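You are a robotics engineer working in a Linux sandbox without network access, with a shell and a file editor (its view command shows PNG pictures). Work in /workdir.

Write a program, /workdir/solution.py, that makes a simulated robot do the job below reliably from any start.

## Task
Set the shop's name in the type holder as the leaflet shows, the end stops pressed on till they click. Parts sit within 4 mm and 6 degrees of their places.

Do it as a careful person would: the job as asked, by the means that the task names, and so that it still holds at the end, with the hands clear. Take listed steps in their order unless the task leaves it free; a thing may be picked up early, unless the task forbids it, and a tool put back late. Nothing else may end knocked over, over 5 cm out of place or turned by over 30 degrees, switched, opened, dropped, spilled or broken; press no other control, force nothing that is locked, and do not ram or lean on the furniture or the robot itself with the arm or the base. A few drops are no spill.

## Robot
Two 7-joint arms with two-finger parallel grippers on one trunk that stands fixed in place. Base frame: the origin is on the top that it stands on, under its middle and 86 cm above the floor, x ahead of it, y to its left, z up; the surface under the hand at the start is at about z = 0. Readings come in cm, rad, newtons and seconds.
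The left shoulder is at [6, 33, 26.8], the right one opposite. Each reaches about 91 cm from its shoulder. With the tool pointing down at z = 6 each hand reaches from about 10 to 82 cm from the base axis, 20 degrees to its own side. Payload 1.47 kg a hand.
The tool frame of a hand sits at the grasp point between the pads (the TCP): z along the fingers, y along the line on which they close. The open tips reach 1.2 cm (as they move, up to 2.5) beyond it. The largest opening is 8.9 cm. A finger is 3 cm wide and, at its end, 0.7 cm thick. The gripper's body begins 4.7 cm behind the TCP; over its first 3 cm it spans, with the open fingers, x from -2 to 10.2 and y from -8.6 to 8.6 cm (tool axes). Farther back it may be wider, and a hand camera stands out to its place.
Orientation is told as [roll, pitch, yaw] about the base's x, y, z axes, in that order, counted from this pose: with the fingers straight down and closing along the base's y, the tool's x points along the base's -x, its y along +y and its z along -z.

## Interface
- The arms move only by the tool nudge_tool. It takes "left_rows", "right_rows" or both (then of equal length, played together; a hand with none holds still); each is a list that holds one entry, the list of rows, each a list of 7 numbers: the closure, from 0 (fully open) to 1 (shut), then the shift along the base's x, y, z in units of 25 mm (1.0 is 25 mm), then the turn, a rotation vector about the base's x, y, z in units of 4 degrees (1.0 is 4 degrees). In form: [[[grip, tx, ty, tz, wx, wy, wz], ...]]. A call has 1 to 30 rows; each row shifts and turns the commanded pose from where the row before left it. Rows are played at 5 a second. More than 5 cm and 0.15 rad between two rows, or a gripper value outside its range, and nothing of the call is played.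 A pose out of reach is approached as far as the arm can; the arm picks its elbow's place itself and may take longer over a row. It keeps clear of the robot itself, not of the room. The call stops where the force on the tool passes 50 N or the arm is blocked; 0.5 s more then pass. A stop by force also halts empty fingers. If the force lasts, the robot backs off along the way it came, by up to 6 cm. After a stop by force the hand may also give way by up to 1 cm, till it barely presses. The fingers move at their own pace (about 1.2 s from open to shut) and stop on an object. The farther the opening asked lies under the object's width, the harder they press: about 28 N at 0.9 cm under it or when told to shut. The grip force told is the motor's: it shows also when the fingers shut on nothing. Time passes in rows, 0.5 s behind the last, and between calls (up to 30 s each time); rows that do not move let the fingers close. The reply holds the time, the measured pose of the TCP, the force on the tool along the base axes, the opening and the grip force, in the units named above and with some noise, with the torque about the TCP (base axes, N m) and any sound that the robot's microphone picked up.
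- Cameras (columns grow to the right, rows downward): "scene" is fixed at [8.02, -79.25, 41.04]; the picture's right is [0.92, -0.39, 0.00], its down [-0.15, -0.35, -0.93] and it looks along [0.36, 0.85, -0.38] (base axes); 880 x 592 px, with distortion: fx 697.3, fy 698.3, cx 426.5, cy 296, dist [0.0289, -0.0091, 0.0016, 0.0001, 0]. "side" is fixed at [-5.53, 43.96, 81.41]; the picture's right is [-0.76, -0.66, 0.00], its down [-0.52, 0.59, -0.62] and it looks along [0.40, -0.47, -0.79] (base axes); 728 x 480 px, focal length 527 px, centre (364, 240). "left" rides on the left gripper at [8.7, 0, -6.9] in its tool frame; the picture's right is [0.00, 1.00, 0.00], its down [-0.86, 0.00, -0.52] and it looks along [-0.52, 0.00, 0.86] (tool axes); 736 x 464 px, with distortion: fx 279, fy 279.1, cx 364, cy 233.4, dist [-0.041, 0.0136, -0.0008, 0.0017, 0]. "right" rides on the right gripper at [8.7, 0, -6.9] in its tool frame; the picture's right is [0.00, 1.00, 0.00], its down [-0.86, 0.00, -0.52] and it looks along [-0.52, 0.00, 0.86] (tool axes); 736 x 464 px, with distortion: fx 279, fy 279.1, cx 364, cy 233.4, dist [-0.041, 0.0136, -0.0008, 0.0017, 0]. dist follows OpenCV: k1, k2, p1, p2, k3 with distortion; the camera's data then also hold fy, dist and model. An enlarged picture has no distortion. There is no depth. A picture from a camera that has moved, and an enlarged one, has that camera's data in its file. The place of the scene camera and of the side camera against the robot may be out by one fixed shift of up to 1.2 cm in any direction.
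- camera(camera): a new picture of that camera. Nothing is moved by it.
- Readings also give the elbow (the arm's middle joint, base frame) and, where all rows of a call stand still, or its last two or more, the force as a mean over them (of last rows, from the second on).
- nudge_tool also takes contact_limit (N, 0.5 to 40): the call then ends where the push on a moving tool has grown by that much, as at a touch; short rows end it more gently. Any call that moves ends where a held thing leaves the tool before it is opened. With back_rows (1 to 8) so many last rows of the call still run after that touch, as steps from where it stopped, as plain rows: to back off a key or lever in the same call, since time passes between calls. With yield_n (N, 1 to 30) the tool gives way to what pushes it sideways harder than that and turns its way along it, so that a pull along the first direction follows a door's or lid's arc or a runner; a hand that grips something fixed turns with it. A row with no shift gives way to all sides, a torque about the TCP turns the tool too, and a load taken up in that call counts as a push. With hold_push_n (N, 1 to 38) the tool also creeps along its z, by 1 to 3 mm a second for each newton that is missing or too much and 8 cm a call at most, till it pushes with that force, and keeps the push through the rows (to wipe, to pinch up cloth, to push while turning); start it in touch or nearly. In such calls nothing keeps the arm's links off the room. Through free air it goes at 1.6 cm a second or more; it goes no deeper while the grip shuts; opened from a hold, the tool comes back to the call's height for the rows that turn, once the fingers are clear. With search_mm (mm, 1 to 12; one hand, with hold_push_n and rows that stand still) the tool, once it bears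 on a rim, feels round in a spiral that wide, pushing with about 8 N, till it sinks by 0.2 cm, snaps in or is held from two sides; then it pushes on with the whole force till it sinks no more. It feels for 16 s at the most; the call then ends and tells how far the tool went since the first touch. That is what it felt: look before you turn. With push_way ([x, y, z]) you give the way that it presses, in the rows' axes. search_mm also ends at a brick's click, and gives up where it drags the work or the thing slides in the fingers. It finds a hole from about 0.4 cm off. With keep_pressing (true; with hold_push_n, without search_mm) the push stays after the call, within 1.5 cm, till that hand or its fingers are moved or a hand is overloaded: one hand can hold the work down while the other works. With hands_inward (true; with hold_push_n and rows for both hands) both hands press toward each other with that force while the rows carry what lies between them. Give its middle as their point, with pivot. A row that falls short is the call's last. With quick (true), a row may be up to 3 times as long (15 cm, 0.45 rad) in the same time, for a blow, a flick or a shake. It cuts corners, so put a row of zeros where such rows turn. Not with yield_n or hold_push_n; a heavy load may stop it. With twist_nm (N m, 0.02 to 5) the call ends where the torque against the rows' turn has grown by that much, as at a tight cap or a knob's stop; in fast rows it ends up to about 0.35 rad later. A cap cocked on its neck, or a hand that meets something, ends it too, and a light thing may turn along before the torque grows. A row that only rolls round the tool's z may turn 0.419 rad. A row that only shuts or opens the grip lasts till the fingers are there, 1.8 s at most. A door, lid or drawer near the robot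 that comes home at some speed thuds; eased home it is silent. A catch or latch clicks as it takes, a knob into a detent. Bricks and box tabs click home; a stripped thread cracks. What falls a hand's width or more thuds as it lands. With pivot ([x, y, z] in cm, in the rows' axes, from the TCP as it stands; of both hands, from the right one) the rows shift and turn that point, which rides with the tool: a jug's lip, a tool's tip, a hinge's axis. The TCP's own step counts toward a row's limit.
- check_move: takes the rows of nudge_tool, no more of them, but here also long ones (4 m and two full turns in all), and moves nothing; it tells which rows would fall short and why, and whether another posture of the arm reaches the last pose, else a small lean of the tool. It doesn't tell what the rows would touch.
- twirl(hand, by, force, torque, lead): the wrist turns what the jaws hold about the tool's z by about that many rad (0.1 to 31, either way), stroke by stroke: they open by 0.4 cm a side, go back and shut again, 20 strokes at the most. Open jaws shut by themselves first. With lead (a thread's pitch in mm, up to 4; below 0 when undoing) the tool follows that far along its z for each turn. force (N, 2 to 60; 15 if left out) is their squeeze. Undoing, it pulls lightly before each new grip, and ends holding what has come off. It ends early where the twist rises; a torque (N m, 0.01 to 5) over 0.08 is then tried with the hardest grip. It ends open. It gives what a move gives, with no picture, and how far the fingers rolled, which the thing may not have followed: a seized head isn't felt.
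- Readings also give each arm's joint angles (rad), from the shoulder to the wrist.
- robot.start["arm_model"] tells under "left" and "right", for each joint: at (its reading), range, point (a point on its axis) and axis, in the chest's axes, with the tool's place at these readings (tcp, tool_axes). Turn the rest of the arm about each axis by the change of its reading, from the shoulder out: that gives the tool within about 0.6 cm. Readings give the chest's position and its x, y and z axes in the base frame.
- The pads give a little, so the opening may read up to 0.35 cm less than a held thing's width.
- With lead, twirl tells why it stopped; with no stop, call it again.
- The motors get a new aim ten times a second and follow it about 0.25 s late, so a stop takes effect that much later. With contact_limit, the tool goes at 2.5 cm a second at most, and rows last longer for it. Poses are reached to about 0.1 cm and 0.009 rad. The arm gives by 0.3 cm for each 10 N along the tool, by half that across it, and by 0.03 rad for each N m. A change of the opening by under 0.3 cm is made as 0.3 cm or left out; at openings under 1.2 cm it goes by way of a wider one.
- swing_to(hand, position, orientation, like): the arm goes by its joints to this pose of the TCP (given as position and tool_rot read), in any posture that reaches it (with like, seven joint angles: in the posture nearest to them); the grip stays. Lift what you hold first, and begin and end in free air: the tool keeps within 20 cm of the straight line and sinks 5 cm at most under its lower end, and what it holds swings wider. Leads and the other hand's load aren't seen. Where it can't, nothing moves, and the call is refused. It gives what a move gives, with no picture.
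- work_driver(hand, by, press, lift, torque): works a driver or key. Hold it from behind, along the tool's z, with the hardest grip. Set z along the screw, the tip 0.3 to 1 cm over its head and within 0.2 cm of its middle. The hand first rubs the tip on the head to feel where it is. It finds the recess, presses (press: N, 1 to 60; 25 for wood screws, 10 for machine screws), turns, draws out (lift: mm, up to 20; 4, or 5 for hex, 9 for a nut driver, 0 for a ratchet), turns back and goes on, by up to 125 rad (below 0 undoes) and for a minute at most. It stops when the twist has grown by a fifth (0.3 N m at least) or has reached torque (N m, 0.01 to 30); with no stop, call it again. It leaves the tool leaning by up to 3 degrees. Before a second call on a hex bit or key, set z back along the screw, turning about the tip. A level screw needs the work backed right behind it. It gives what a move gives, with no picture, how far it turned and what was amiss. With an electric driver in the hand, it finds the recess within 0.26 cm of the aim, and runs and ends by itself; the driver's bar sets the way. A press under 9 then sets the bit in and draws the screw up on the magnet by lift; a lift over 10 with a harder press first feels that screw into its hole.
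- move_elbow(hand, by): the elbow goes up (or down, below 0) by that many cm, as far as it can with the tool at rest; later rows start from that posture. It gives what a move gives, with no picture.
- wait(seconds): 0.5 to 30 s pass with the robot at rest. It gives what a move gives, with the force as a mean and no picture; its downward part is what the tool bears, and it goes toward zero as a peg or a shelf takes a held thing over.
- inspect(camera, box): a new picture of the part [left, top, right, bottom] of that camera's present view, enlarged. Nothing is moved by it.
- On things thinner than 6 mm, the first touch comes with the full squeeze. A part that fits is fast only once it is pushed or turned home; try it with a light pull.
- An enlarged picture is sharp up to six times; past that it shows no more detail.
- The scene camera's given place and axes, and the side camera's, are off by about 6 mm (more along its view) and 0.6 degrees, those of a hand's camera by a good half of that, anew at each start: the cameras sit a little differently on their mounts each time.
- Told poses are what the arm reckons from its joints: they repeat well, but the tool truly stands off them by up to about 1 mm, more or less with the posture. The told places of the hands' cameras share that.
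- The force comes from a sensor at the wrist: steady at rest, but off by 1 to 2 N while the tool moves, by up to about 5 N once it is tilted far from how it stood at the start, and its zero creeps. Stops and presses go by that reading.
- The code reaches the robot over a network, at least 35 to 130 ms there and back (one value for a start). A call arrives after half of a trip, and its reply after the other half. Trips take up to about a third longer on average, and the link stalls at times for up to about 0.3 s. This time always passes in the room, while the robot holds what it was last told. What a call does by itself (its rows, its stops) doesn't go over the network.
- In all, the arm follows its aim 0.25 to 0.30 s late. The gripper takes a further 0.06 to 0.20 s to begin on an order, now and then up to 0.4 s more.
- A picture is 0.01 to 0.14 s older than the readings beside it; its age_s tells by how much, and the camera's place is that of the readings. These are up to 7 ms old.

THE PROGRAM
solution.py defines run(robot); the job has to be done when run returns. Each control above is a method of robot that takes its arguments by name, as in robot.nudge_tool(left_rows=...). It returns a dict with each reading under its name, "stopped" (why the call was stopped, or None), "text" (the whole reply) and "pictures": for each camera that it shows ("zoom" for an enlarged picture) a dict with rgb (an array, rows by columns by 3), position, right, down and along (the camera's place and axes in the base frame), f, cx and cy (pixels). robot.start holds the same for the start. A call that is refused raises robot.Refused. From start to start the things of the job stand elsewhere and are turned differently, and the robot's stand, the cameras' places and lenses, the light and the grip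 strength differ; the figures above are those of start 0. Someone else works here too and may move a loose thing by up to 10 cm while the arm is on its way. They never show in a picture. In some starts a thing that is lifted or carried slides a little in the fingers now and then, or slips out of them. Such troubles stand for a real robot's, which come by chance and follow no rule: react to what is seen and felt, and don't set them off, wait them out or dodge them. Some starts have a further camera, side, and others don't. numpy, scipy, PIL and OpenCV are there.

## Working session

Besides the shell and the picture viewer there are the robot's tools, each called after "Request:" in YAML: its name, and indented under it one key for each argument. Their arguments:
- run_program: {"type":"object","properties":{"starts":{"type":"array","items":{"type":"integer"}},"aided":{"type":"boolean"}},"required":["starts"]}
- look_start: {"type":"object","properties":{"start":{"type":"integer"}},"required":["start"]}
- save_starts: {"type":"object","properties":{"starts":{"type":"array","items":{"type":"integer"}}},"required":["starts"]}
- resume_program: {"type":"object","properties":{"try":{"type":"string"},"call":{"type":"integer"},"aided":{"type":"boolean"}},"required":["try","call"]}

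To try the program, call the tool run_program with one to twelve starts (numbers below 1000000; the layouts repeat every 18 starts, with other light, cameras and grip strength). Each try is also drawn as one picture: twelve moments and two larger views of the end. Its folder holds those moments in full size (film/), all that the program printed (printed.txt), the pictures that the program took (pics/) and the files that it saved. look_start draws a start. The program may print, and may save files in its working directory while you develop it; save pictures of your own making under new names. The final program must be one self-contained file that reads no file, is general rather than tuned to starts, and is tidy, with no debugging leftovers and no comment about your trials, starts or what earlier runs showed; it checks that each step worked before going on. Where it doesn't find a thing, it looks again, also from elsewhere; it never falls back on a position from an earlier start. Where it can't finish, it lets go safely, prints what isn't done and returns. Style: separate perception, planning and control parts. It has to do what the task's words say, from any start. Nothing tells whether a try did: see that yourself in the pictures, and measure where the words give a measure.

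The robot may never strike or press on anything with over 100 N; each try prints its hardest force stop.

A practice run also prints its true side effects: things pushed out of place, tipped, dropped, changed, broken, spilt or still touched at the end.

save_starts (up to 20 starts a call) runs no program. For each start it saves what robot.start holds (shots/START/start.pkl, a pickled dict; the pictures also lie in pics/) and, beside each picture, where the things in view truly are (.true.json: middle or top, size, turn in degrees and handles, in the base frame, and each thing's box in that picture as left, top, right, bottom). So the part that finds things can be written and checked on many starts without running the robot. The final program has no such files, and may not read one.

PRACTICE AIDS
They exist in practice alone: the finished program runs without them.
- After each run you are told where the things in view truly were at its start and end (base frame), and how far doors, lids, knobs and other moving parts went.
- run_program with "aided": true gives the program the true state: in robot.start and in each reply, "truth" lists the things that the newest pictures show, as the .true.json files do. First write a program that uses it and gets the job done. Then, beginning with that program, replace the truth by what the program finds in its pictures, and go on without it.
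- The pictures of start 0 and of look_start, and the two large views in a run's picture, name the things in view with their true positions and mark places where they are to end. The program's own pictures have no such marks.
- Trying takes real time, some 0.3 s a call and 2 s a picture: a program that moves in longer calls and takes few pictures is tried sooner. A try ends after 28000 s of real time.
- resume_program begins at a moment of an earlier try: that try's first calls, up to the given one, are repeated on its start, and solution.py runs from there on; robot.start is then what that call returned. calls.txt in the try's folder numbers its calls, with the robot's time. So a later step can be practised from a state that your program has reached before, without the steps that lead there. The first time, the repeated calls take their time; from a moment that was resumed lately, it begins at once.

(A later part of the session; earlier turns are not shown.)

Request:
run_program:
  starts: [0]

```text
start 0: the program ran to its end; ended at 11 s after 16 calls; force stops 0; side effects: none; picture: runs/003_start0/film.png
truly, at the start (base frame, cm): type holder middle [28.7, -2.6, 1.7], turned -48.0 degrees; diamond type middle [36.6, 32.0, 1.2], turned -170.0 degrees; letter l type middle [24.4, -35.2, 1.2], turned -145.0 degrees; letter e type middle [21.7, 27.9, 0.8], turned -129.0 degrees; letter v type middle [31.3, 21.9, 2.3], turned -18.0 degrees; letter a type middle [31.6, -35.4, 2.3], turned 30.0 degrees; letter r type middle [21.5, 16.4, 1.1], turned 95.0 degrees; letter r type middle [31.2, -16.2, 0.9], turned -139.0 degrees; letter o type middle [21.0, 34.0, 1.0], turned -49.0 degrees; diamond type middle [37.4, -28.4, 1.5], turned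 128.0 degrees; end stop middle [27.1, 33.6, 2.0], turned -50.0 degrees; end stop middle [34.5, -23.1, 1.4], turned -74.0 degrees; letter t type middle [32.7, 27.5, 2.2], turned -86.0 degrees; leaflet middle [62.3, -6.1, 13.3], turned -83.0 degrees; letter n type middle [32.4, -29.1, 2.2], turned -61.0 degrees; type tray middle [30.0, 24.6, 0.7], turned -87.0 degrees
truly, at the end (base frame, cm): type holder middle [28.7, -2.6, 1.7], turned -48.0 degrees; diamond type middle [36.6, 32.0, 1.2], turned -170.0 degrees; letter l type middle [24.4, -35.2, 1.2], turned -145.0 degrees; letter e type middle [21.7, 27.9, 0.8], turned -129.0 degrees; letter v type middle [31.3, 21.9, 2.3], turned -18.0 degrees; letter a type middle [31.6, -35.4, 2.3], turned 30.0 degrees; letter r type middle [21.5, 16.4, 1.1], turned 95.0 degrees; letter r type middle [31.2, -16.2, 0.9], turned -139.0 degrees; letter o type middle [21.0, 34.0, 1.0], turned -49.0 degrees; diamond type middle [37.4, -28.4, 1.5], turned 128.0 degrees; end stop middle [27.1, 33.6, 2.0], turned -50.0 degrees; end stop middle [34.5, -23.1, 1.4], turned -74.0 degrees; letter n type middle [32.4, -29.1, 2.2], turned -61.0 degrees; letter t type middle [32.7, 27.5, 2.2], turned -86.0 degrees; type tray middle [30.0, 24.6, 0.7], turned -87.0 degrees; type board middle [28.6, -28.2, 0.7], turned -61.0 degrees
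0, -9.0e-04]), 'down': array([ 5.587e-01, -3.000e-04,  8.293e-01]), 'along': array([ 0.8293, -0.002 , -0.5587]), 'f': 863.4, 'cx': -15.4, 'cy': 10.3, 'age_s': 0.035, 'rgb': (461, 736, 3)}
t: 4.2
left_position: [46.16, 26.78, 25.61]
left_tool_rot: [-0.003, -0.002, 0.0]
left_wrist_force: [0.0, -0.1, -0.3]
left_wrist_torque: [0.02, 0.0, 0.0]
left_opening: 8.88
left_gripper_force: 0.0
left_joint angles: [1.567, -0.719, -1.122, 2.159, -0.648, 1.386, -2.44]
left_elbow: [10.7, 50.59, 50.4]
right_position: [31.0, -3.07, 13.99]
right_tool_rot: [0.004, -0.003, 0.0]
right_wrist_force: [-0.1, -0.1, 0.1]
right_wrist_torque: [0.03, -0.03, -0.01]
right_opening: 8.88
right_gripper_force: 0.1
right_joint angles: [1.272, -0.154, -0.393, 2.468, -0.082, 0.812, -2.203]
right_elbow: [7.99, -33.3, 56.5]
right joints allow a turn about the tool's z of: [5.236, -0.873]
chest position: [-0.0, 0.01, 26.8]
chest axes: [[1.0, 0.0, 0.0], [0.0, 1.0, 0.0], [0.0, 0.0, 1.0]]
t: 7.7
left_position: [46.17, 26.79, 25.61]
left_tool_rot: [-0.003, -0.002, 0.0]
left_wrist_force: [0.2, -0.2, -0.1]
left_wrist_torque: [0.03, 0.03, 0.0]
left_opening: 8.88
left_gripper_force: 0.1
left_joint angles: [1.567, -0.719, -1.124, 2.159, -0.648, 1.386, -2.44]
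left_elbow: [10.7, 50.59, 50.4]
right_position: [32.04, -27.88, 14.03]
right_tool_rot: [0.003, 0.004, 0.003]
right_wrist_force: [-0.1, 0.0, -0.5]
right_wrist_torque: [0.0, 0.0, 0.0]
right_opening: 8.88
right_gripper_force: 0.1
right_joint angles: [0.822, -0.752, -0.651, 2.829, -0.504, 1.016, -2.546]
right_elbow: [-3.19, -47.59, 51.11]
right joints allow a turn about the tool's z of: [6.283, -1.047]
chest position: [-0.0, 0.01, 26.8]
chest axes: [[1.0, 0.0, 0.0], [0.0, 1.0, 0.0], [0.0, 0.0, 1.0]]
t: 10.3
left_position: [27.98, 26.87, 14.0]
left_tool_rot: [-0.003, -0.006, 0.001]
left_wrist_force: [0.0, -0.3, -0.1]
left_wrist_torque: [0.04, 0.0, 0.0]
left_opening: 8.88
left_gripper_force: 0.1
left_joint angles: [1.105, -1.147, -0.836, 2.904, -0.778, 1.306, -2.215]
left_elbow: [-1.8, 57.3, 42.1]
right_position: [32.04, -27.88, 14.02]
right_tool_rot: [0.003, 0.004, 0.003]
right_wrist_force: [-0.2, -0.1, -0.1]
right_wrist_torque: [0.02, -0.02, 0.0]
right_opening: 8.88
right_gripper_force: 0.1
right_joint angles: [0.822, -0.752, -0.653, 2.829, -0.504, 1.016, -2.546]
right_elbow: [-3.22, -47.59, 50.99]
left joints allow a turn about the tool's z of: [1.222, -6.283]
chest position: [-0.0, 0.01, 26.8]
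chest axes: [[1.0, 0.0, 0.0], [0.0, 1.0, 0.0], [0.0, 0.0, 1.0]]
```

```bash
cd /workdir; ls -R runs/003_start0; head -70 runs/003_start0/printed.txt; cat runs/003_start0/calls.txt
```

```text
runs/003_start0:
calls.txt
film
film.png
pics
printed.txt
solution.py

runs/003_start0/film:
00_0s.png
01_0s.png
02_0s.png
03_8s.png
04_8s.png
05_8s.png
06_8s.png
07_8s.png
08_8s.png
09_11s.png
10_11s.png
11_11s.png

runs/003_start0/pics:
000_left.json
000_left.png
000_right.json
000_right.png
000_scene.json
000_scene.png
000_side.json
000_side.png
001_zoom.json
001_zoom.png
003_right.json
003_right.png
004_zoom.json
004_zoom.png
005_zoom.json
005_zoom.png
006_zoom.json
006_zoom.png
007_zoom.json
007_zoom.png
009_right.json
009_right.png
010_zoom.json
010_zoom.png
013_right.json
013_right.png
014_zoom.json
014_zoom.png
016_left.json
016_left.png
017_zoom.json
017_zoom.png
['Refused', 'start']
1.90 times; it has an f, cx and cy of its own
{'position': array([  8.02, -79.25,  41.04]), 'right': array([ 0.9219, -0.3875,  0.    ]), 'down': array([-0.1455, -0.3461, -0.9269]), 'along': array([ 0.3592,  0.8544, -0.3754]), 'f': 1322.9, 'cx': 62.2, 'cy': 342.6, 'age_s': 0.089, 'rgb': (587, 880, 3)}
t: 1.7
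left_position: [46.17, 26.78, 25.61]
left_tool_rot: [-0.003, -0.002, 0.0]
left_wrist_force: [0.1, 0.3, -0.2]
left_wrist_torque: [-0.04, 0.01, 0.0]
left_opening: 8.88
left_gripper_force: 0.0
left_joint angles: [1.567, -0.719, -1.124, 2.159, -0.648, 1.386, -2.44]
left_elbow: [10.7, 50.59, 50.4]
right_position: [40.05, -7.99, 26.0]
right_tool_rot: [-0.005, -0.435, 0.0]
right_wrist_force: [0.0, 0.1, 0.0]
right_wrist_torque: [0.01, 0.02, 0.0]
right_opening: 8.88
right_gripper_force: 0.1
right_joint angles: [1.107, -0.417, -0.314, 2.44, -0.585, 0.871, -2.011]
right_elbow: [4.2, -40.31, 55.61]
right joints allow a turn about the tool's z of: [6.109, -1.222]
chest position: [-0.0, 0.01, 26.8]
chest axes: [[1.0, 0.0, 0.0], [0.0, 1.0, 0.0], [0.0, 0.0, 1.0]]
dict_keys(['stopped', 'text', 't', 'left_position', 'left_tool_rot', 'left_wrist_force', 'left_wrist_torque', 'left_opening', 'left_gripper_force', 'left_joint angles', 'left_elbow', 'right_position', 'right_tool_rot', 'right_wrist_force', 'right_wrist_torque', 'right_opening', 'right_gripper_force', 'right_joint angles', 'right_elbow', "right joints allow a turn about the tool's z of", 'chest position', 'chest axes', 'pictures']) dict_keys([])
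{'position': array([29.26, -8.02, 28.65]), 'right': array([ 1.9e-03,  1.0e+00, -9.0e-04]), 'down': array([ 5.587e-01, -3.000e-04,  8.293e-01]), 'along': array([ 0.8293, -0.002 , -0.5587]), 'f': 863.4, 'cx': -15.4, 'cy': 10.3, 'age_s': 0.035, 'rgb': (461, 736, 3)}
t: 4.2
left_position: [46.16, 26.78, 25.61]
left_tool_rot: [-0.003, -0.002, 0.0]
left_wrist_force: [0.0, -0.1, -0.3]
left_wrist_torque: [0.02, 0.0, 0.0]
left_opening: 8.88
left_gripper_force: 0.0
left_joint angles: [1.567, -0.719, -1.122, 2.159, -0.648, 1.386, -2.44]
left_elbow: [10.7, 50.59, 50.4]
right_position: [31.0, -3.07, 13.99]
right_tool_rot: [0.004, -0.003, 0.0]
right_wrist_force: [-0.1, -0.1, 0.1]
right_wrist_torque: [0.03, -0.03, -0.01]
right_opening: 8.88
right_gripper_force: 0.1
right_joint angles: [1.272, -0.154, -0.393, 2.468, -0.082, 0.812, -2.203]
right_elbow: [7.99, -33.3, 56.5]
right joints allow a turn about the tool's z of: [5.236, -0.873]
chest position: [-0.0, 0.01, 26.8]
chest axes: [[1.0, 0.0, 0.0], [0.0, 1.0, 0.0], [0.0, 0.0, 1.0]]
t: 7.7
left_position: [46.17, 26.79, 25.61]
left_tool_rot: [-0.003, -0.002, 0.0]
left_wrist_force: [0.2, -0.2, -0.1]
left_wrist_torque: [0.03, 0.03, 0.0]
left_opening: 8.88
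left_gripper_force: 0.1
left_joint angles: [1.567, -0.719, -1.124, 2.159, -0.648, 1.386, -2.44]
left_elbow: [10.7, 50.59, 50.4]
right_position: [32.04, -27.88, 14.03]
right_tool_rot: [0.003, 0.004, 0.003]
right_wrist_force: [-0.1, 0.0, -0.5]
right_wrist_torque: [0.0, 0.0, 0.0]
right_opening: 8.88
right_gripper_force: 0.1
right_joint angles: [0.822, -0.752, -0.651, 2.829, -0.504, 1.016, -2.546]
right_elbow: [-3.19, -47.59, 51.11]
right joints allow a turn about the tool's z of: [6.283, -1.047]
chest position: [-0.0, 0.01, 26.8]
chest axes: [[1.0, 0.0, 0.0], [0.0, 1.0, 0.0], [0.0, 0.0, 1.0]]
t: 10.3
left_position: [27.98, 26.87, 14.0]
left_tool_rot: [-0.003, -0.006, 0.001]
left_wrist_force: [0.0, -0.3, -0.1]
left_wrist_torque: [0.04, 0.0, 0.0]
1 0.1 s inspect
2 1.7 s nudge_tool
3 1.8 s camera
4 1.9 s inspect
5 2.0 s inspect
6 2.0 s inspect
7 2.1 s inspect
8 4.2 s nudge_tool
9 4.2 s camera
10 4.3 s inspect
11 7.7 s nudge_tool
12 7.8 s camera
13 7.9 s inspect
14 10.3 s nudge_tool
15 10.4 s camera
16 10.5 s inspect
```

View /workdir/runs/003_start0/film.png

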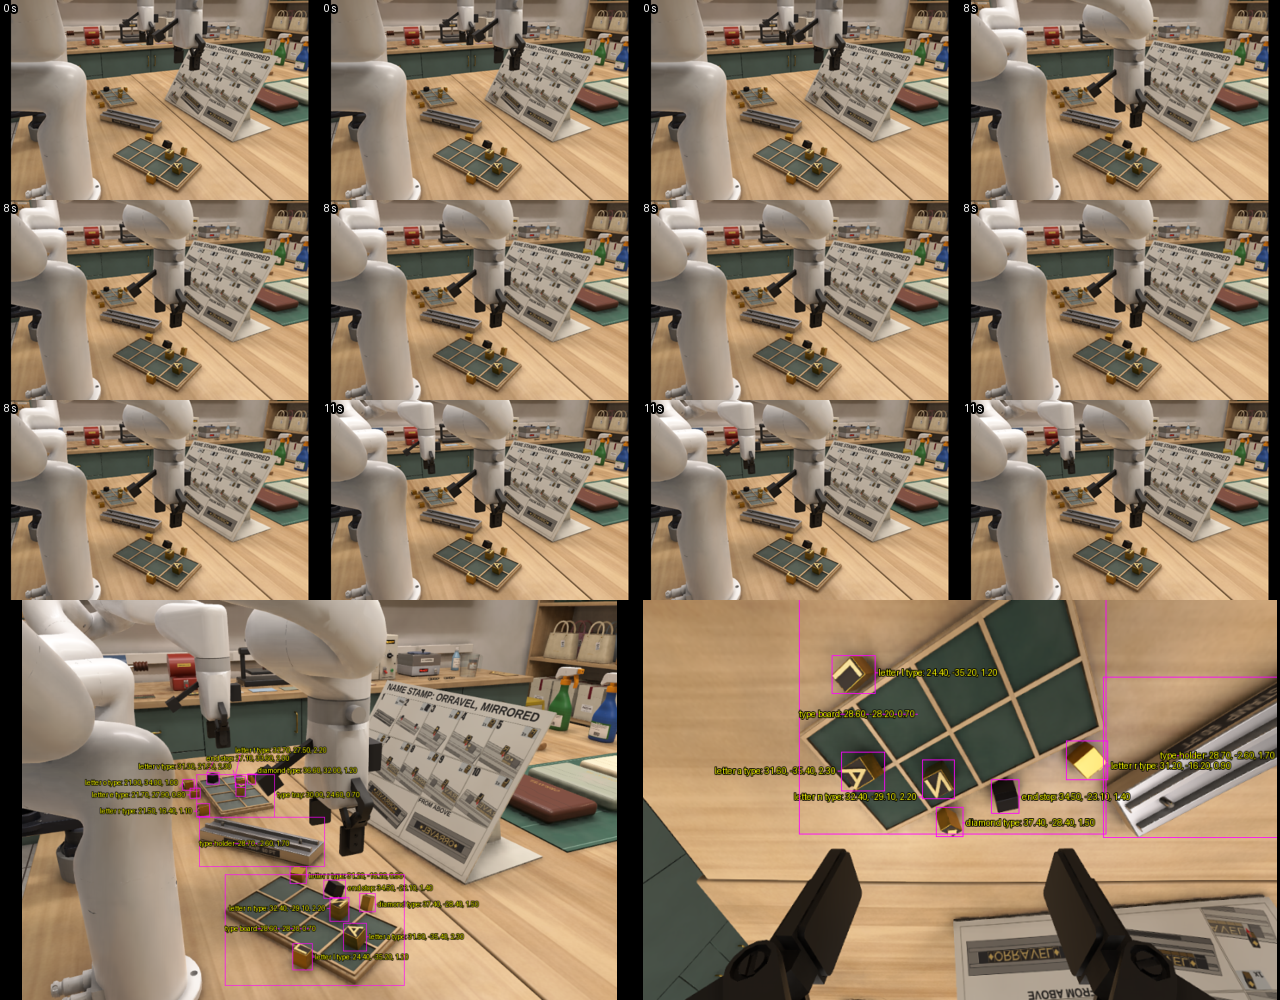

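```bash
cd /workdir; mkdir -p v; python3 - <<'E'
import cv2,numpy as np
d='runs/003_start0/pics/'
ims=[cv2.imread(d+f'00{i}_zoom.png')[:460] for i in (4,5,6,7)]
m=np.vstack([np.hstack(ims[:2]),np.hstack(ims[2:])])
cv2.imwrite('v/a.png',m[::-1,::-1])
E
```

```text
(no output)
```

View /workdir/v/a.png

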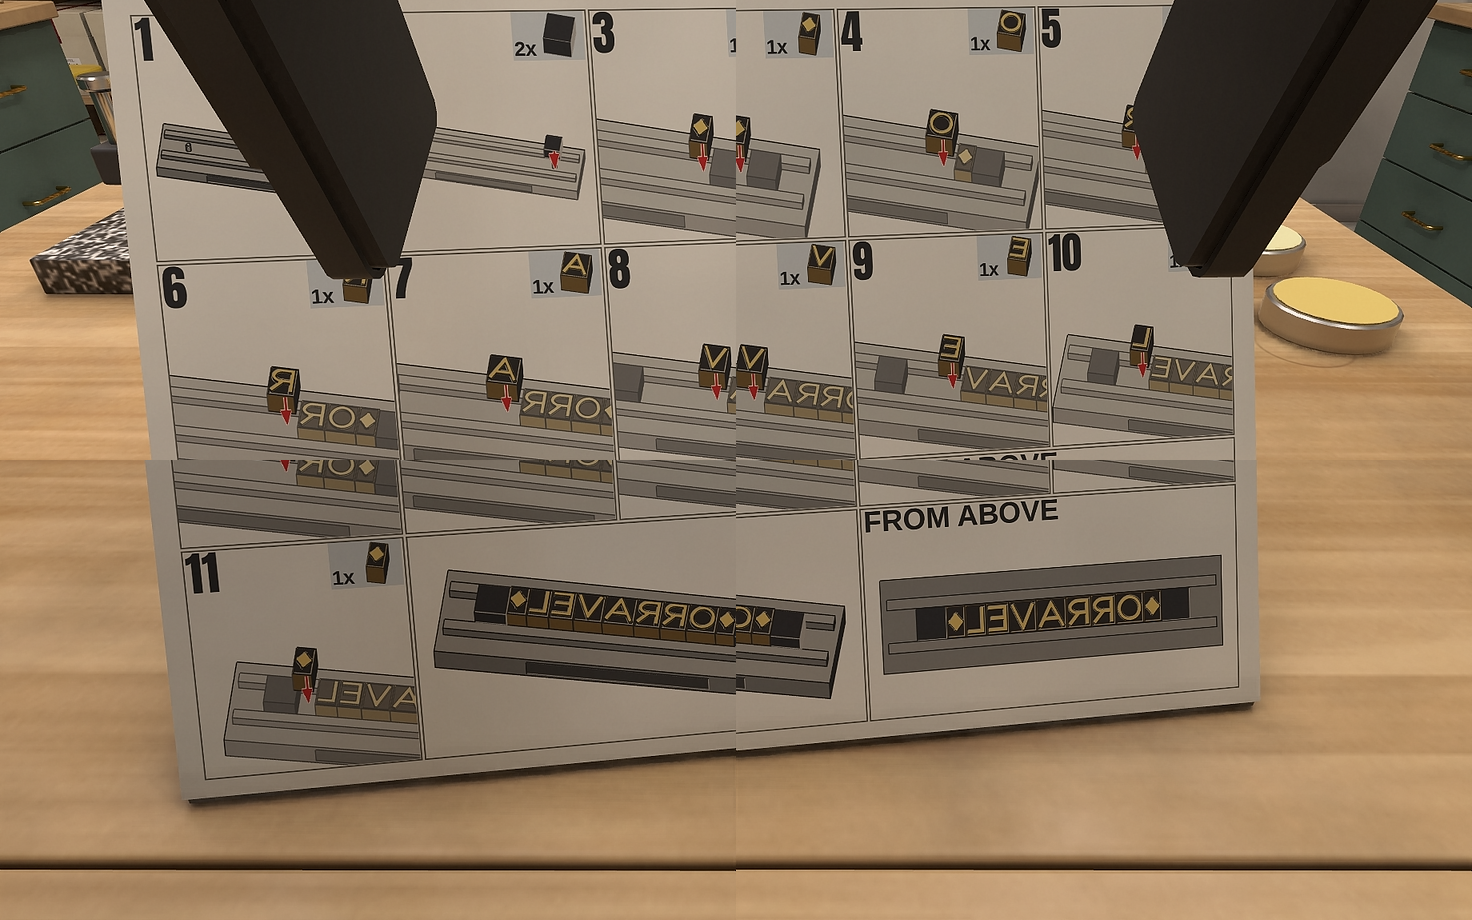

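View /workdir/runs/003_start0/pics/001_zoom.png

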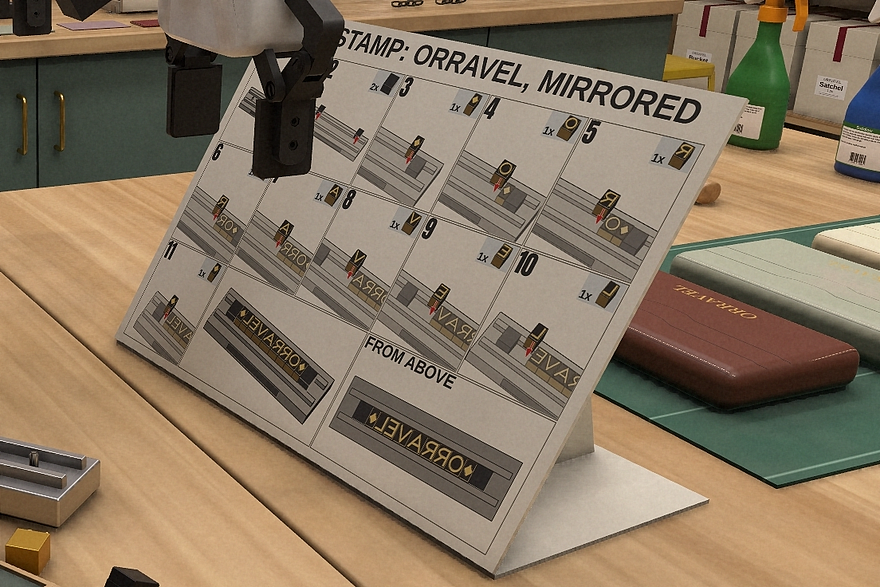

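View /workdir/runs/003_start0/pics/010_zoom.png

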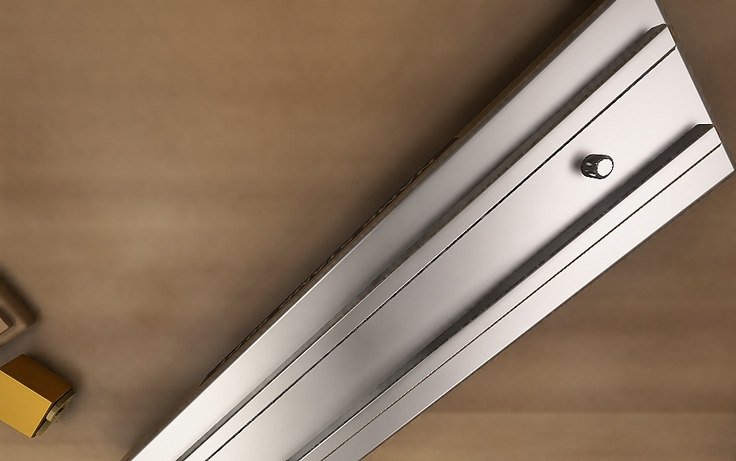

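View /workdir/runs/003_start0/pics/014_zoom.png

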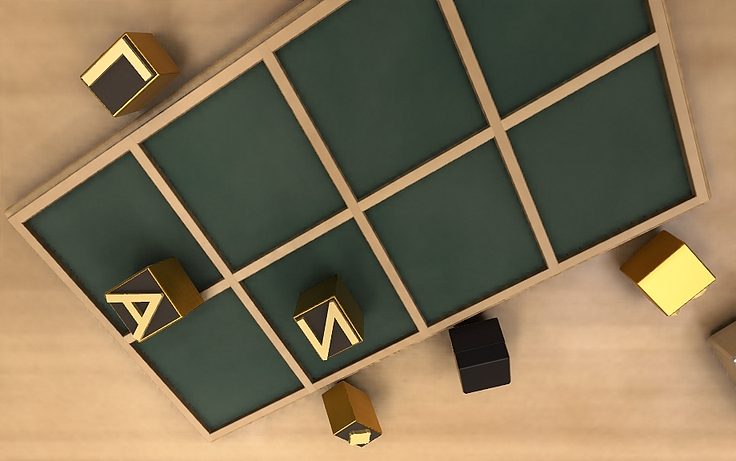

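View /workdir/runs/003_start0/pics/017_zoom.png

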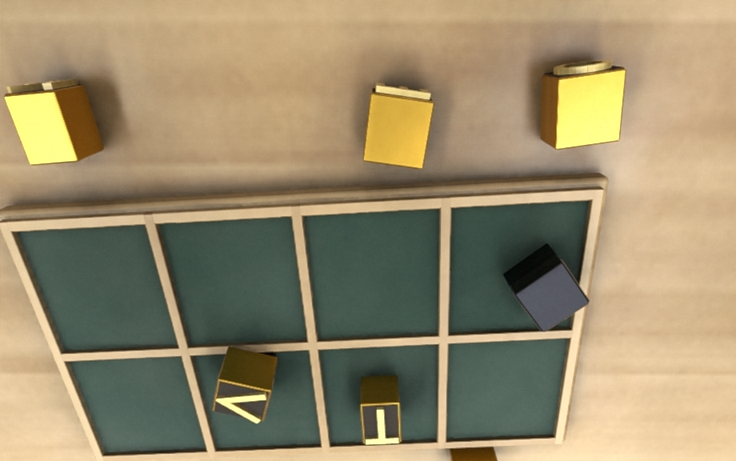

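```bash
cd /workdir; python3 - <<'E'
import pickle,cv2,numpy as np
for s in range(18):
    d=pickle.load(open(f'shots/{s}/start.pkl','rb'))
    print(s,d['arm_model']['left']['point'][0],d['arm_model']['right']['point'][0],d['left_joint angles'],d['right_joint angles'],d['pictures']['side']['position'])
ims=[]
for s in (2,4,6,12):
    d=pickle.load(open(f'shots/{s}/start.pkl','rb'))
    ims.append(d['pictures']['side']['rgb'][:,:,::-1])
print([i.shape for i in ims])
cv2.imwrite('v/a.png',np.vstack([np.hstack(ims[:2]),np.hstack(ims[2:])]))
E
```

```text
0 [6.0, 33.0, 0.0] [6.0, -33.0, 0.0] [1.569, -0.719, -1.124, 2.159, -0.648, 1.386, -2.44] [1.157, -0.337, -0.686, 2.234, -0.225, 1.18, -2.552] [-5.53 43.96 81.41]
1 [6.0, 33.0, 0.0] [6.0, -33.0, 0.0] [1.213, -0.599, -0.723, 2.234, -0.389, 1.396, -2.485] [0.335, -0.049, 0.11, 1.979, 0.003, 1.208, -2.697] [-10.66  38.33  89.28]
2 [6.0, 33.0, 0.0] [6.0, -33.0, 0.0] [1.002, -0.452, -0.361, 2.171, -0.157, 1.4, -2.44] [1.056, -0.447, -0.393, 2.122, -0.166, 1.438, -2.423] [-6.28 12.47 98.5 ]
3 [6.0, 33.0, 0.0] [6.0, -33.0, 0.0] [0.707, -0.143, 0.01, 1.909, 0.002, 1.375, -2.424] [-0.853, -0.096, 0.604, 1.908, 0.056, 1.312, 2.875] [97.18 13.98 69.85]
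4 [6.0, 33.0, 0.0] [6.0, -33.0, 0.0] [1.25, -0.483, -0.75, 2.206, -0.333, 1.314, -2.494] [1.07, -0.501, -0.408, 2.115, -0.192, 1.494, -2.419] [-10.11 -18.01  97.73]
5 [6.0, 33.0, 0.0] [6.0, -33.0, 0.0] [0.674, -0.281, -0.258, 2.224, -0.075, 1.19, -2.688] [1.452, -0.351, -0.885, 2.094, -0.281, 1.286, -2.463] [  1.67   9.49 106.01]
6 [6.0, 33.0, 0.0] [6.0, -33.0, 0.0] [0.819, -0.171, -0.323, 2.073, -0.058, 1.234, -2.625] [1.304, -0.754, -0.993, 2.274, -0.625, 1.384, -2.545] [  2.55   9.5  104.88]
7 [6.0, 33.0, 0.0] [6.0, -33.0, 0.0] [0.405, 0.065, 0.222, 1.909, -0.016, 1.171, -2.51] [1.134, -0.73, -0.77, 2.313, -0.489, 1.417, -2.553] [105.82 -80.72  76.67]
8 [6.0, 33.0, 0.0] [6.0, -33.0, 0.0] [1.398, -1.127, -0.661, 2.22, -0.627, 1.887, -2.286] [0.272, 0.059, 0.251, 1.728, -0.016, 1.358, -2.616] [ 57.14 -58.42  66.86]
9 [6.0, 33.0, 0.0] [6.0, -33.0, 0.0] [0.661, -0.372, -0.283, 2.236, -0.106, 1.265, -2.714] [0.634, -0.122, -0.122, 2.002, -0.016, 1.262, -2.628] [  4.66   1.57 104.92]
10 [6.0, 33.0, 0.0] [6.0, -33.0, 0.0] [0.639, -0.445, -0.291, 2.244, -0.129, 1.33, -2.738] [1.007, -0.354, -0.347, 2.171, -0.122, 1.307, -2.429] [79.69 12.96 78.22]
11 [6.0, 33.0, 0.0] [6.0, -33.0, 0.0] [0.826, -0.538, -0.457, 2.267, -0.234, 1.37, -2.669] [0.62, -0.173, 0.073, 2.032, 0.014, 1.285, -2.456] [94.78 18.82 71.78]
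12 [6.0, 33.0, 0.0] [6.0, -33.0, 0.0] [0.546, 0.183, 0.183, 1.485, -0.033, 1.475, -2.412] [-1.079, -0.447, 0.408, 2.068, 0.173, 1.489, 2.421] [ -0.49   2.38 103.35]
13 [6.0, 33.0, 0.0] [6.0, -33.0, 0.0] [0.682, -0.305, -0.26, 2.105, -0.08, 1.332, -2.69] [1.339, -0.663, -0.824, 2.278, -0.478, 1.375, -2.409] [ 17.22 -81.59  60.04]
14 [6.0, 33.0, 0.0] [6.0, -33.0, 0.0] [1.203, -0.66, -0.731, 2.293, -0.429, 1.388, -2.475] [1.166, -0.244, -0.667, 2.166, -0.162, 1.175, -2.564] [118.09 -35.79  97.13]
15 [6.0, 33.0, 0.0] [6.0, -33.0, 0.0] [1.257, -0.457, -0.728, 2.114, -0.304, 1.389, -2.503] [1.021, -0.421, -0.36, 2.086, -0.145, 1.452, -2.433] [ 95.92 -14.21  60.4 ]
16 [6.0, 33.0, 0.0] [6.0, -33.0, 0.0] [1.318, -0.597, -0.979, 2.234, -0.503, 1.306, -2.567] [0.808, -0.152, -0.307, 2.073, -0.049, 1.215, -2.62] [ 1.0129e+02 -6.0000e-02  6.0580e+01]
17 [6.0, 33.0, 0.0] [6.0, -33.0, 0.0] [0.665, -0.33, -0.34, 2.063, -0.108, 1.393, -2.779] [0.744, -0.241, -0.077, 1.946, -0.017, 1.436, -2.47] [86.36  7.11 81.31]
[(480, 728, 3), (480, 728, 3), (480, 728, 3), (480, 728, 3)]
```

View /workdir/v/a.png

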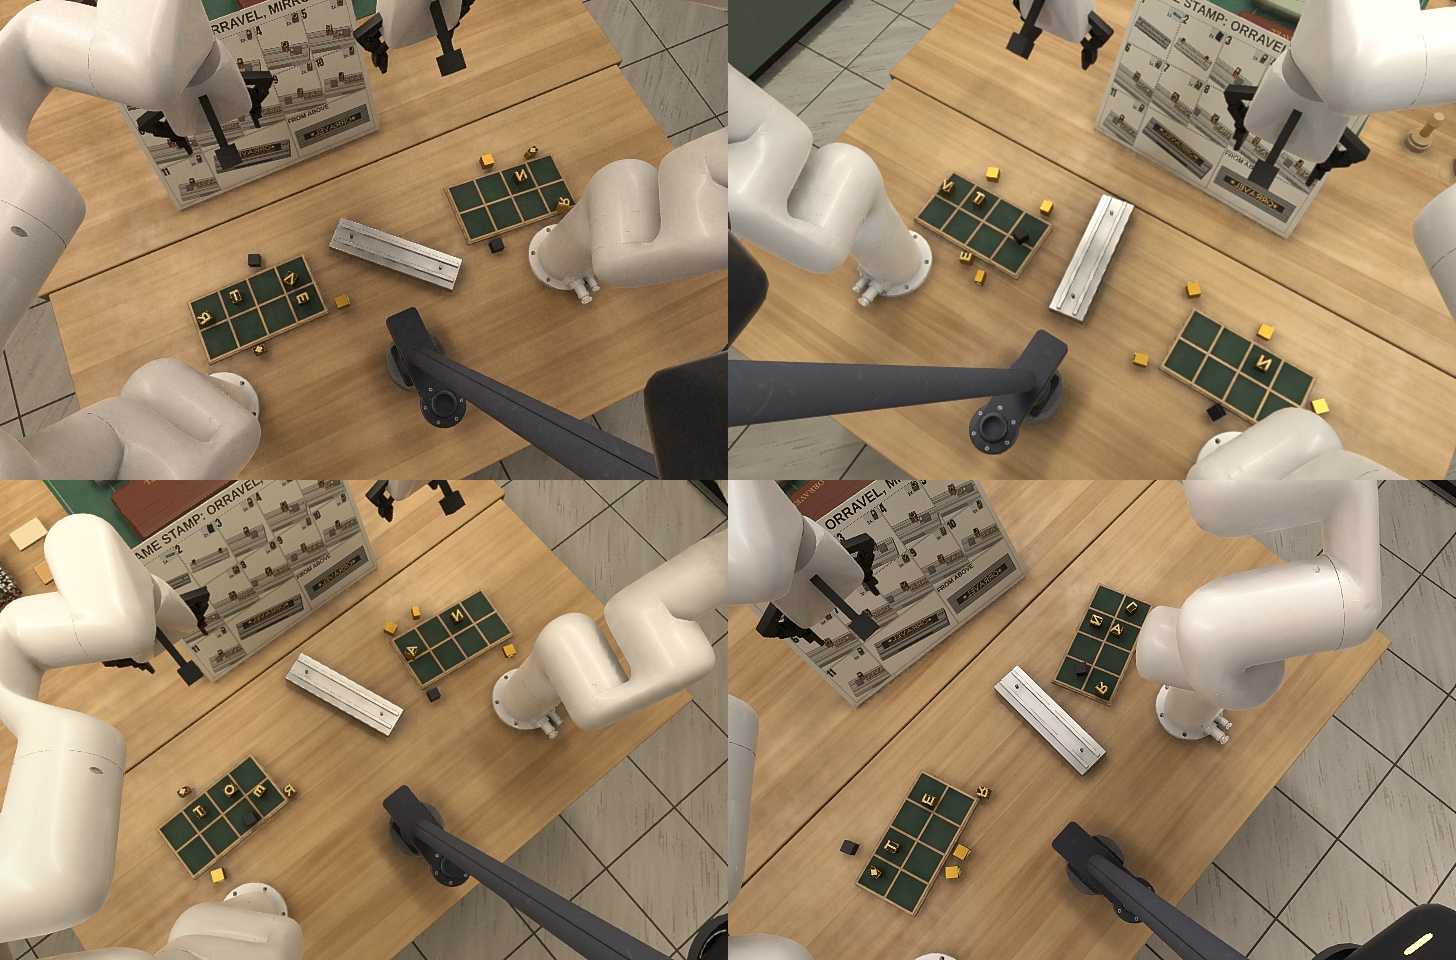

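View /workdir/shots/2/pics/000_scene.png

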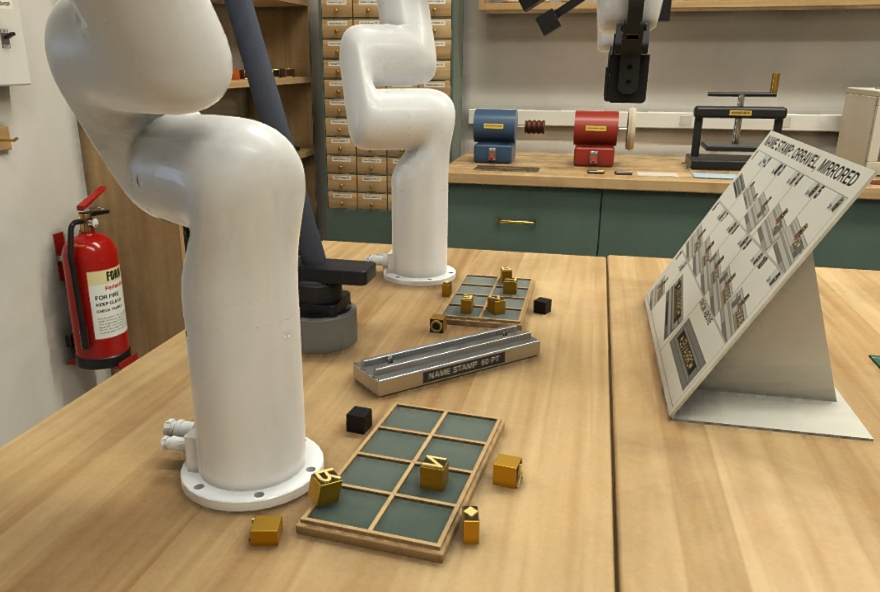

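```bash
cd /workdir; mkdir -p src exp; cat > exp/lib.py <<'E'
import numpy as np, cv2, pickle, time
from scipy.spatial.transform import Rotation as Rot
R0=np.diag([-1.,1,-1])
def RZ(d): return Rot.from_euler('z',d,degrees=True).as_matrix()
def RY(d): return Rot.from_euler('y',d,degrees=True).as_matrix()
def RX(d): return Rot.from_euler('x',d,degrees=True).as_matrix()
class B:
    def __init__(s,robot):
        s.r=robot; s.st=robot.start; s.g={h:0. for h in('left','right')}; s.log=[]
    def pose(s,h):
        return np.array(s.st[h+'_position']), Rot.from_euler('xyz',s.st[h+'_tool_rot']).as_matrix()@R0
    def brief(s,h,tag=''):
        r=s.st
        print(tag,'t',r['t'],h,r[h+'_position'],r[h+'_tool_rot'],'F',r[h+'_wrist_force'],'T',r[h+'_wrist_torque'],'open',r[h+'_opening'],r[h+'_gripper_force'],'q',r[h+'_joint angles'],'STOP' ,r['stopped'],{k:v for k,v in r.items() if not k.startswith(('left','right','chest')) and k not in('t','text','stopped','pictures','truth')})
    def rows(s,h,p,R,step=2.5):
        p0,Rc=s.pose(h)
        d=np.array(p)-p0; w=Rot.from_matrix(R@Rc.T).as_rotvec()
        n=min(30,int(max(np.linalg.norm(d)/step,np.linalg.norm(w)/0.12))+1)
        return [[s.g[h],*(d/n/2.5),*(np.degrees(w)/n/4)] for _ in range(n)]
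    def move(s,h,p,R=None,step=2.5,**k):
        if R is None: R=s.pose(h)[1]
        s.st=s.r.nudge_tool(**{h+'_rows':[s.rows(h,p,R,step)]},**k); s.brief(h,'move')
        return s.st
    def swing(s,h,p,R,**k):
        s.st=s.r.swing_to(hand=h,position=[float(x) for x in p],orientation=Rot.from_matrix(R@R0.T).as_euler('xyz').tolist(),**k); s.brief(h,'swing')
    def grip(s,h,opening,n=1):
        s.g[h]=float(np.clip(1-opening/8.89,0,1))
        s.st=s.r.nudge_tool(**{h+'_rows':[[[s.g[h],0,0,0,0,0,0]]*n]}); s.brief(h,'grip')
    def keep(s,r,k,cam,tag):
        p=dict(r['pictures'][k]); p['cam']=cam; p['tag']=tag; p['state']={a:b for a,b in s.st.items() if a not in('pictures','text','arm_model')}
        s.log.append(p); return p
    def cam(s,c,tag=''):
        return s.keep(s.r.camera(camera=c),c,c,tag)
    def zoom(s,c,box,tag=''):
        return s.keep(s.r.inspect(camera=c,box=[int(x) for x in box]),'zoom',c,tag)
    def zoomat(s,h,P,z,tag='',cam=None):
        p,R=s.pose(h); c=p+R@np.array([8.7,0,-6.9]); v=R.T@(np.array(P)-c)
        x=v[1]; y=v@np.array([-.855,0,-.519]); d=v@np.array([-.519,0,.855])
        u,w=364+279*x/d,233+279*y/d; a,b=368/z,232/z
        u=np.clip(u,a,736-a); w=np.clip(w,b,464-b)
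        return s.zoom(h,[u-a,w-b,u+a,w+b],tag)
    def save(s,name='log.pkl'):
        pickle.dump(s.log,open(name,'wb'))
E
cat > exp/e2.py <<'E'
def run(robot):
    b=B(robot)
    # start 17: holder at (31,0) yaw -90
    for op in (8.89,4.0,2.1):
        b.grip('right',op)
        b.cam('right',f'fing{op}')
    b.zoom('right',[272,240,456,356],'fingz')
    b.grip('right',8.89)
    b.move('left',[40,35,30],R0)
    for x in (39.7,34):
        for y in (8,0,-8):
            b.move('right',[x,y,8],R0); b.zoomat('right',[31,y,2.5],3,f'h{x}{y}')
    R=RZ(90)@R0
    b.move('right',[31,0,8],R); b.cam('right','end'); b.zoomat('right',[31,-8,2.5],4,'pin')
    b.move('right',[31,-8,8],R); b.cam('right','end'); b.zoomat('right',[31,-10,2.5],3,'pin')
    b.move('right',[28,0,12],RY(-30)@R0);  b.cam('right','label'); b.zoomat('right',[28,0,1],2,'label')
    r=robot.check_move(right_rows=[[[0,-6,-12,-4,0,0,0]]]); print(r['text']); print({k:v for k,v in r.items() if k!='text'})
    r=robot.check_move(right_rows=[[[0,2,0,0,0,0,0]]]); print(r['text']); print({k:v for k,v in r.items() if k!='text'})
    b.move('right',[30,-10,20],R0)
    for p in ([62,-6,10],[30,-10,-3],[12,-33,20],[35,-20,15]):
        try:
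            r=robot.check_move(right_rows=[[[0,*((np.array(p)-b.pose('right')[0])/2.5),0,0,0]]]); print(p,r['text'])
        except robot.Refused as e: print('refused',e)
    try:
        b.swing('right',[35,-20,15],RZ(170)@R0); print(b.st['text'])
    except robot.Refused as e: print('refused',e)
    b.save()
E
cat exp/lib.py exp/e2.py > solution.py
```

```text
(no output)
```

Request:
run_program:
  starts: [17]

```text
start 17: the program ran to its end; ended at 36 s after 38 calls; force stops 0; side effects: none; picture: runs/004_start17/film.png
truly, at the start (base frame, cm): type holder middle [31.0, 0.0, 1.7], turned -90.0 degrees; diamond type middle [37.5, 36.7, 1.2], turned 8.0 degrees; letter l type middle [22.3, -39.5, 0.7], turned -56.0 degrees; letter e type middle [33.4, 34.5, 2.2], turned -85.0 degrees; letter v type middle [22.5, 23.6, 0.9], turned -158.0 degrees; letter a type middle [38.1, -27.2, 1.0], turned -157.0 degrees; letter r type middle [36.4, 23.1, 2.4], turned 152.0 degrees; letter r type middle [25.6, -17.2, 2.2], turned 8.0 degrees; letter o type middle [28.8, 34.9, 2.2], turned -172.0 degrees; diamond type middle [21.7, -28.9, 1.2], turned 74.0 degrees; end stop middle [23.1, 34.7, 1.4], turned 106.0 degrees; end stop middle [30.3, -18.6, 2.0], turned 1.0 degrees; letter t type middle [33.9, 29.2, 2.2], turned -85.0 degrees; type tray middle [31.3, 26.2, 0.7], turned -85.0 degrees; leaflet middle [64.6, -6.4, 13.3], turned -82.0 degrees; letter n type middle [32.0, -28.9, 2.2], turned -89.0 degrees
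truly, at the end (base frame, cm): type holder middle [31.0, 0.0, 1.7], turned -90.0 degrees; diamond type middle [37.5, 36.7, 1.2], turned 8.0 degrees; letter l type middle [22.3, -39.5, 0.7], turned -56.0 degrees; letter e type middle [33.4, 34.5, 2.2], turned -85.0 degrees; letter v type middle [22.5, 23.6, 0.9], turned -158.0 degrees; letter a type middle [38.1, -27.2, 1.0], turned -157.0 degrees; letter r type middle [36.4, 23.1, 2.4], turned 152.0 degrees; letter r type middle [25.6, -17.2, 2.2], turned 8.0 degrees; letter o type middle [28.8, 34.9, 2.2], turned -172.0 degrees; diamond type middle [21.7, -28.9, 1.2], turned 74.0 degrees; end stop middle [23.1, 34.7, 1.4], turned 106.0 degrees; end stop middle [30.3, -18.6, 2.0], turned 1.0 degrees; letter n type middle [32.0, -28.9, 2.2], turned -89.0 degrees; type board middle [29.2, -26.2, 0.7], turned -89.0 degrees; letter t type middle [33.9, 29.2, 2.2], turned -85.0 degrees; type tray middle [31.3, 26.2, 0.7], turned -85.0 degrees
right [33.97, -8.05, 8.0] [-0.002, 0.0, 0.0] F [0.2, -0.1, 0.1] T [0.01, 0.03, 0.0] open 8.88 0.0 q [0.723, -0.045, 0.007, 2.576, 0.0, 0.611, -2.412] STOP None {}
move t 25.0 right [31.02, 0.09, 8.03] [0.007, 0.005, 1.576] F [0.2, -0.3, 0.0] T [0.04, 0.03, 0.0] open 8.88 0.0 q [2.613, -0.941, -1.593, 2.335, -1.091, 1.14, -3.03] STOP None {}
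move t 26.6 right [31.02, -7.96, 7.96] [-0.004, -0.008, 1.567] F [0.0, 0.5, 0.3] T [-0.07, 0.02, 0.0] open 8.88 0.0 q [2.267, -1.131, -1.445, 2.545, -1.218, 1.271, -3.061] STOP None {}
move t 30.3 right [27.94, 0.01, 12.02] [0.002, -0.522, 0.0] F [-0.8, -0.2, 0.3] T [0.03, -0.06, 0.02] open 8.88 0.0 q [2.562, -0.641, -1.307, 2.564, -1.342, 1.162, -1.009] STOP None {}
right hand would fall short: row 1 (row 1: the arm would meet the robot's body; short by 17.1 cm and 0.0 rad; no clear posture reaches the last pose from here)
{'stopped': None, 'right hand would fall short': "row 1 (row 1: the arm would meet the robot's body; short by 17.1 cm and 0.0 rad; no clear posture reaches the last pose from here)", 'pictures': {}}
every row is in reach
{'stopped': None, 'every row is in reach': '', 'pictures': {}}
move t 32.7 right [29.96, -10.02, 20.01] [0.0, 0.002, 0.005] F [0.2, 0.0, 0.0] T [0.01, 0.03, 0.01] open 8.88 0.0 q [2.119, -1.101, -1.049, 2.466, -0.887, 1.497, -1.602] STOP None {}
[62, -6, 10] every row is in reach
[30, -10, -3] every row is in reach
[12, -33, 20] right hand would fall short: row 1 (row 1: the arm would meet the robot's body; short by 10.6 cm and 0.0 rad; no clear posture reaches the last pose from here)
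[35, -20, 15] every row is in reach
swing t 36.3 right [34.99, -20.03, 14.92] [0.0, 0.0, 2.965] F [0.2, 0.1, 0.1] T [-0.02, 0.04, 0.01] open 8.88 0.1 q [0.101, -0.436, 0.321, 2.683, 0.173, 0.883, 0.459] STOP None {}
t: 36.3
left_position: [40.01, 34.96, 29.99]
left_tool_rot: [-0.002, 0.0, 0.002]
left_wrist_force: [0.2, 0.0, 0.0]
left_wrist_torque: [0.01, 0.03, 0.0]
left_opening: 8.88
left_gripper_force: 0.1
left_joint angles: [0.543, -0.543, -0.473, 2.276, -0.241, 1.365, -2.96]
left_elbow: [-2.3, 40.78, 54.29]
right_position: [34.99, -20.03, 14.92]
right_tool_rot: [0.0, 0.0, 2.965]
right_wrist_force: [0.2, 0.1, 0.1]
right_wrist_torque: [-0.02, 0.04, 0.01]
right_opening: 8.88
right_gripper_force: 0.1
right_joint angles: [0.101, -0.436, 0.321, 2.683, 0.173, 0.883, 0.459]
right_elbow: [-2.0, -32.09, 55.49]
chest position: [-0.01, 0.02, 26.8]
chest axes: [[1.0, 0.0, 0.0], [0.0, 1.0, 0.0], [0.0, 0.0, 1.0]]
```

```bash
cd /workdir; ls runs/004_start17; grep -E '^grip' runs/004_start17/printed.txt | cut -c1-200; cat > exp/mont.py <<'E'
import sys,pickle,cv2,numpy as np
def mont(ims,cols,scale=1.0,out='v/a.png'):
    h=max(i.shape[0] for i in ims); w=max(i.shape[1] for i in ims)
    ims=[cv2.copyMakeBorder(i,0,h-i.shape[0],0,w-i.shape[1],cv2.BORDER_CONSTANT) for i in ims]
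    while len(ims)%cols: ims.append(np.zeros_like(ims[0]))
    m=np.vstack([np.hstack(ims[i:i+cols]) for i in range(0,len(ims),cols)])
    if scale!=1: m=cv2.resize(m,None,fx=scale,fy=scale,interpolation=cv2.INTER_AREA if scale<1 else cv2.INTER_CUBIC)
    cv2.imwrite(out,m)
if __name__=='__main__':
    L=pickle.load(open(sys.argv[1],'rb'))
    idx=eval(sys.argv[2]); print([(i,L[i]['tag']) for i in idx])
    mont([np.ascontiguousarray(L[i]['rgb'][:,:,::-1]) for i in idx],int(sys.argv[3]),float(sys.argv[4]) if len(sys.argv)>4 else 1.0, sys.argv[5] if len(sys.argv)>5 else 'v/a.png')
E
python3 exp/mont.py runs/004_start17/log.pkl "[0,2,3,4,7,11,13,15]" 2
```

```text
calls.txt
film
film.png
log.pkl
pics
printed.txt
solution.py
grip t 0.8 right [38.27, -8.15, 34.89] [0.0, 0.0, 0.0] F [-0.2, 0.0, -0.1] T [0.01, -0.03, 0.0] open 8.88 0.1 q [0.744, -0.241, -0.077, 1.946, -0.017, 1.436, -2.47] STOP None {}
grip t 2.6 right [38.27, -8.15, 34.89] [0.0, 0.0, 0.0] F [-0.1, -0.1, 0.0] T [0.01, -0.02, 0.0] open 3.96 0.1 q [0.744, -0.241, -0.077, 1.946, -0.017, 1.436, -2.47] STOP None {}
grip t 4.0 right [38.27, -8.14, 34.89] [0.0, 0.0, 0.0] F [0.1, 0.0, 0.0] T [0.0, 0.02, 0.0] open 2.04 0.0 q [0.744, -0.241, -0.077, 1.946, -0.017, 1.436, -2.47] STOP None {}
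grip t 6.0 right [38.27, -8.14, 34.88] [0.0, 0.0, 0.0] F [-0.1, 0.0, 0.0] T [0.0, -0.01, 0.0] open 8.88 0.0 q [0.744, -0.241, -0.077, 1.946, -0.017, 1.435, -2.47] STOP None {}
[(0, 'fing8.89'), (2, 'fing2.1'), (3, 'fingz'), (4, 'h39.78'), (7, 'h348'), (11, 'pin'), (13, 'pin'), (15, 'label')]
```

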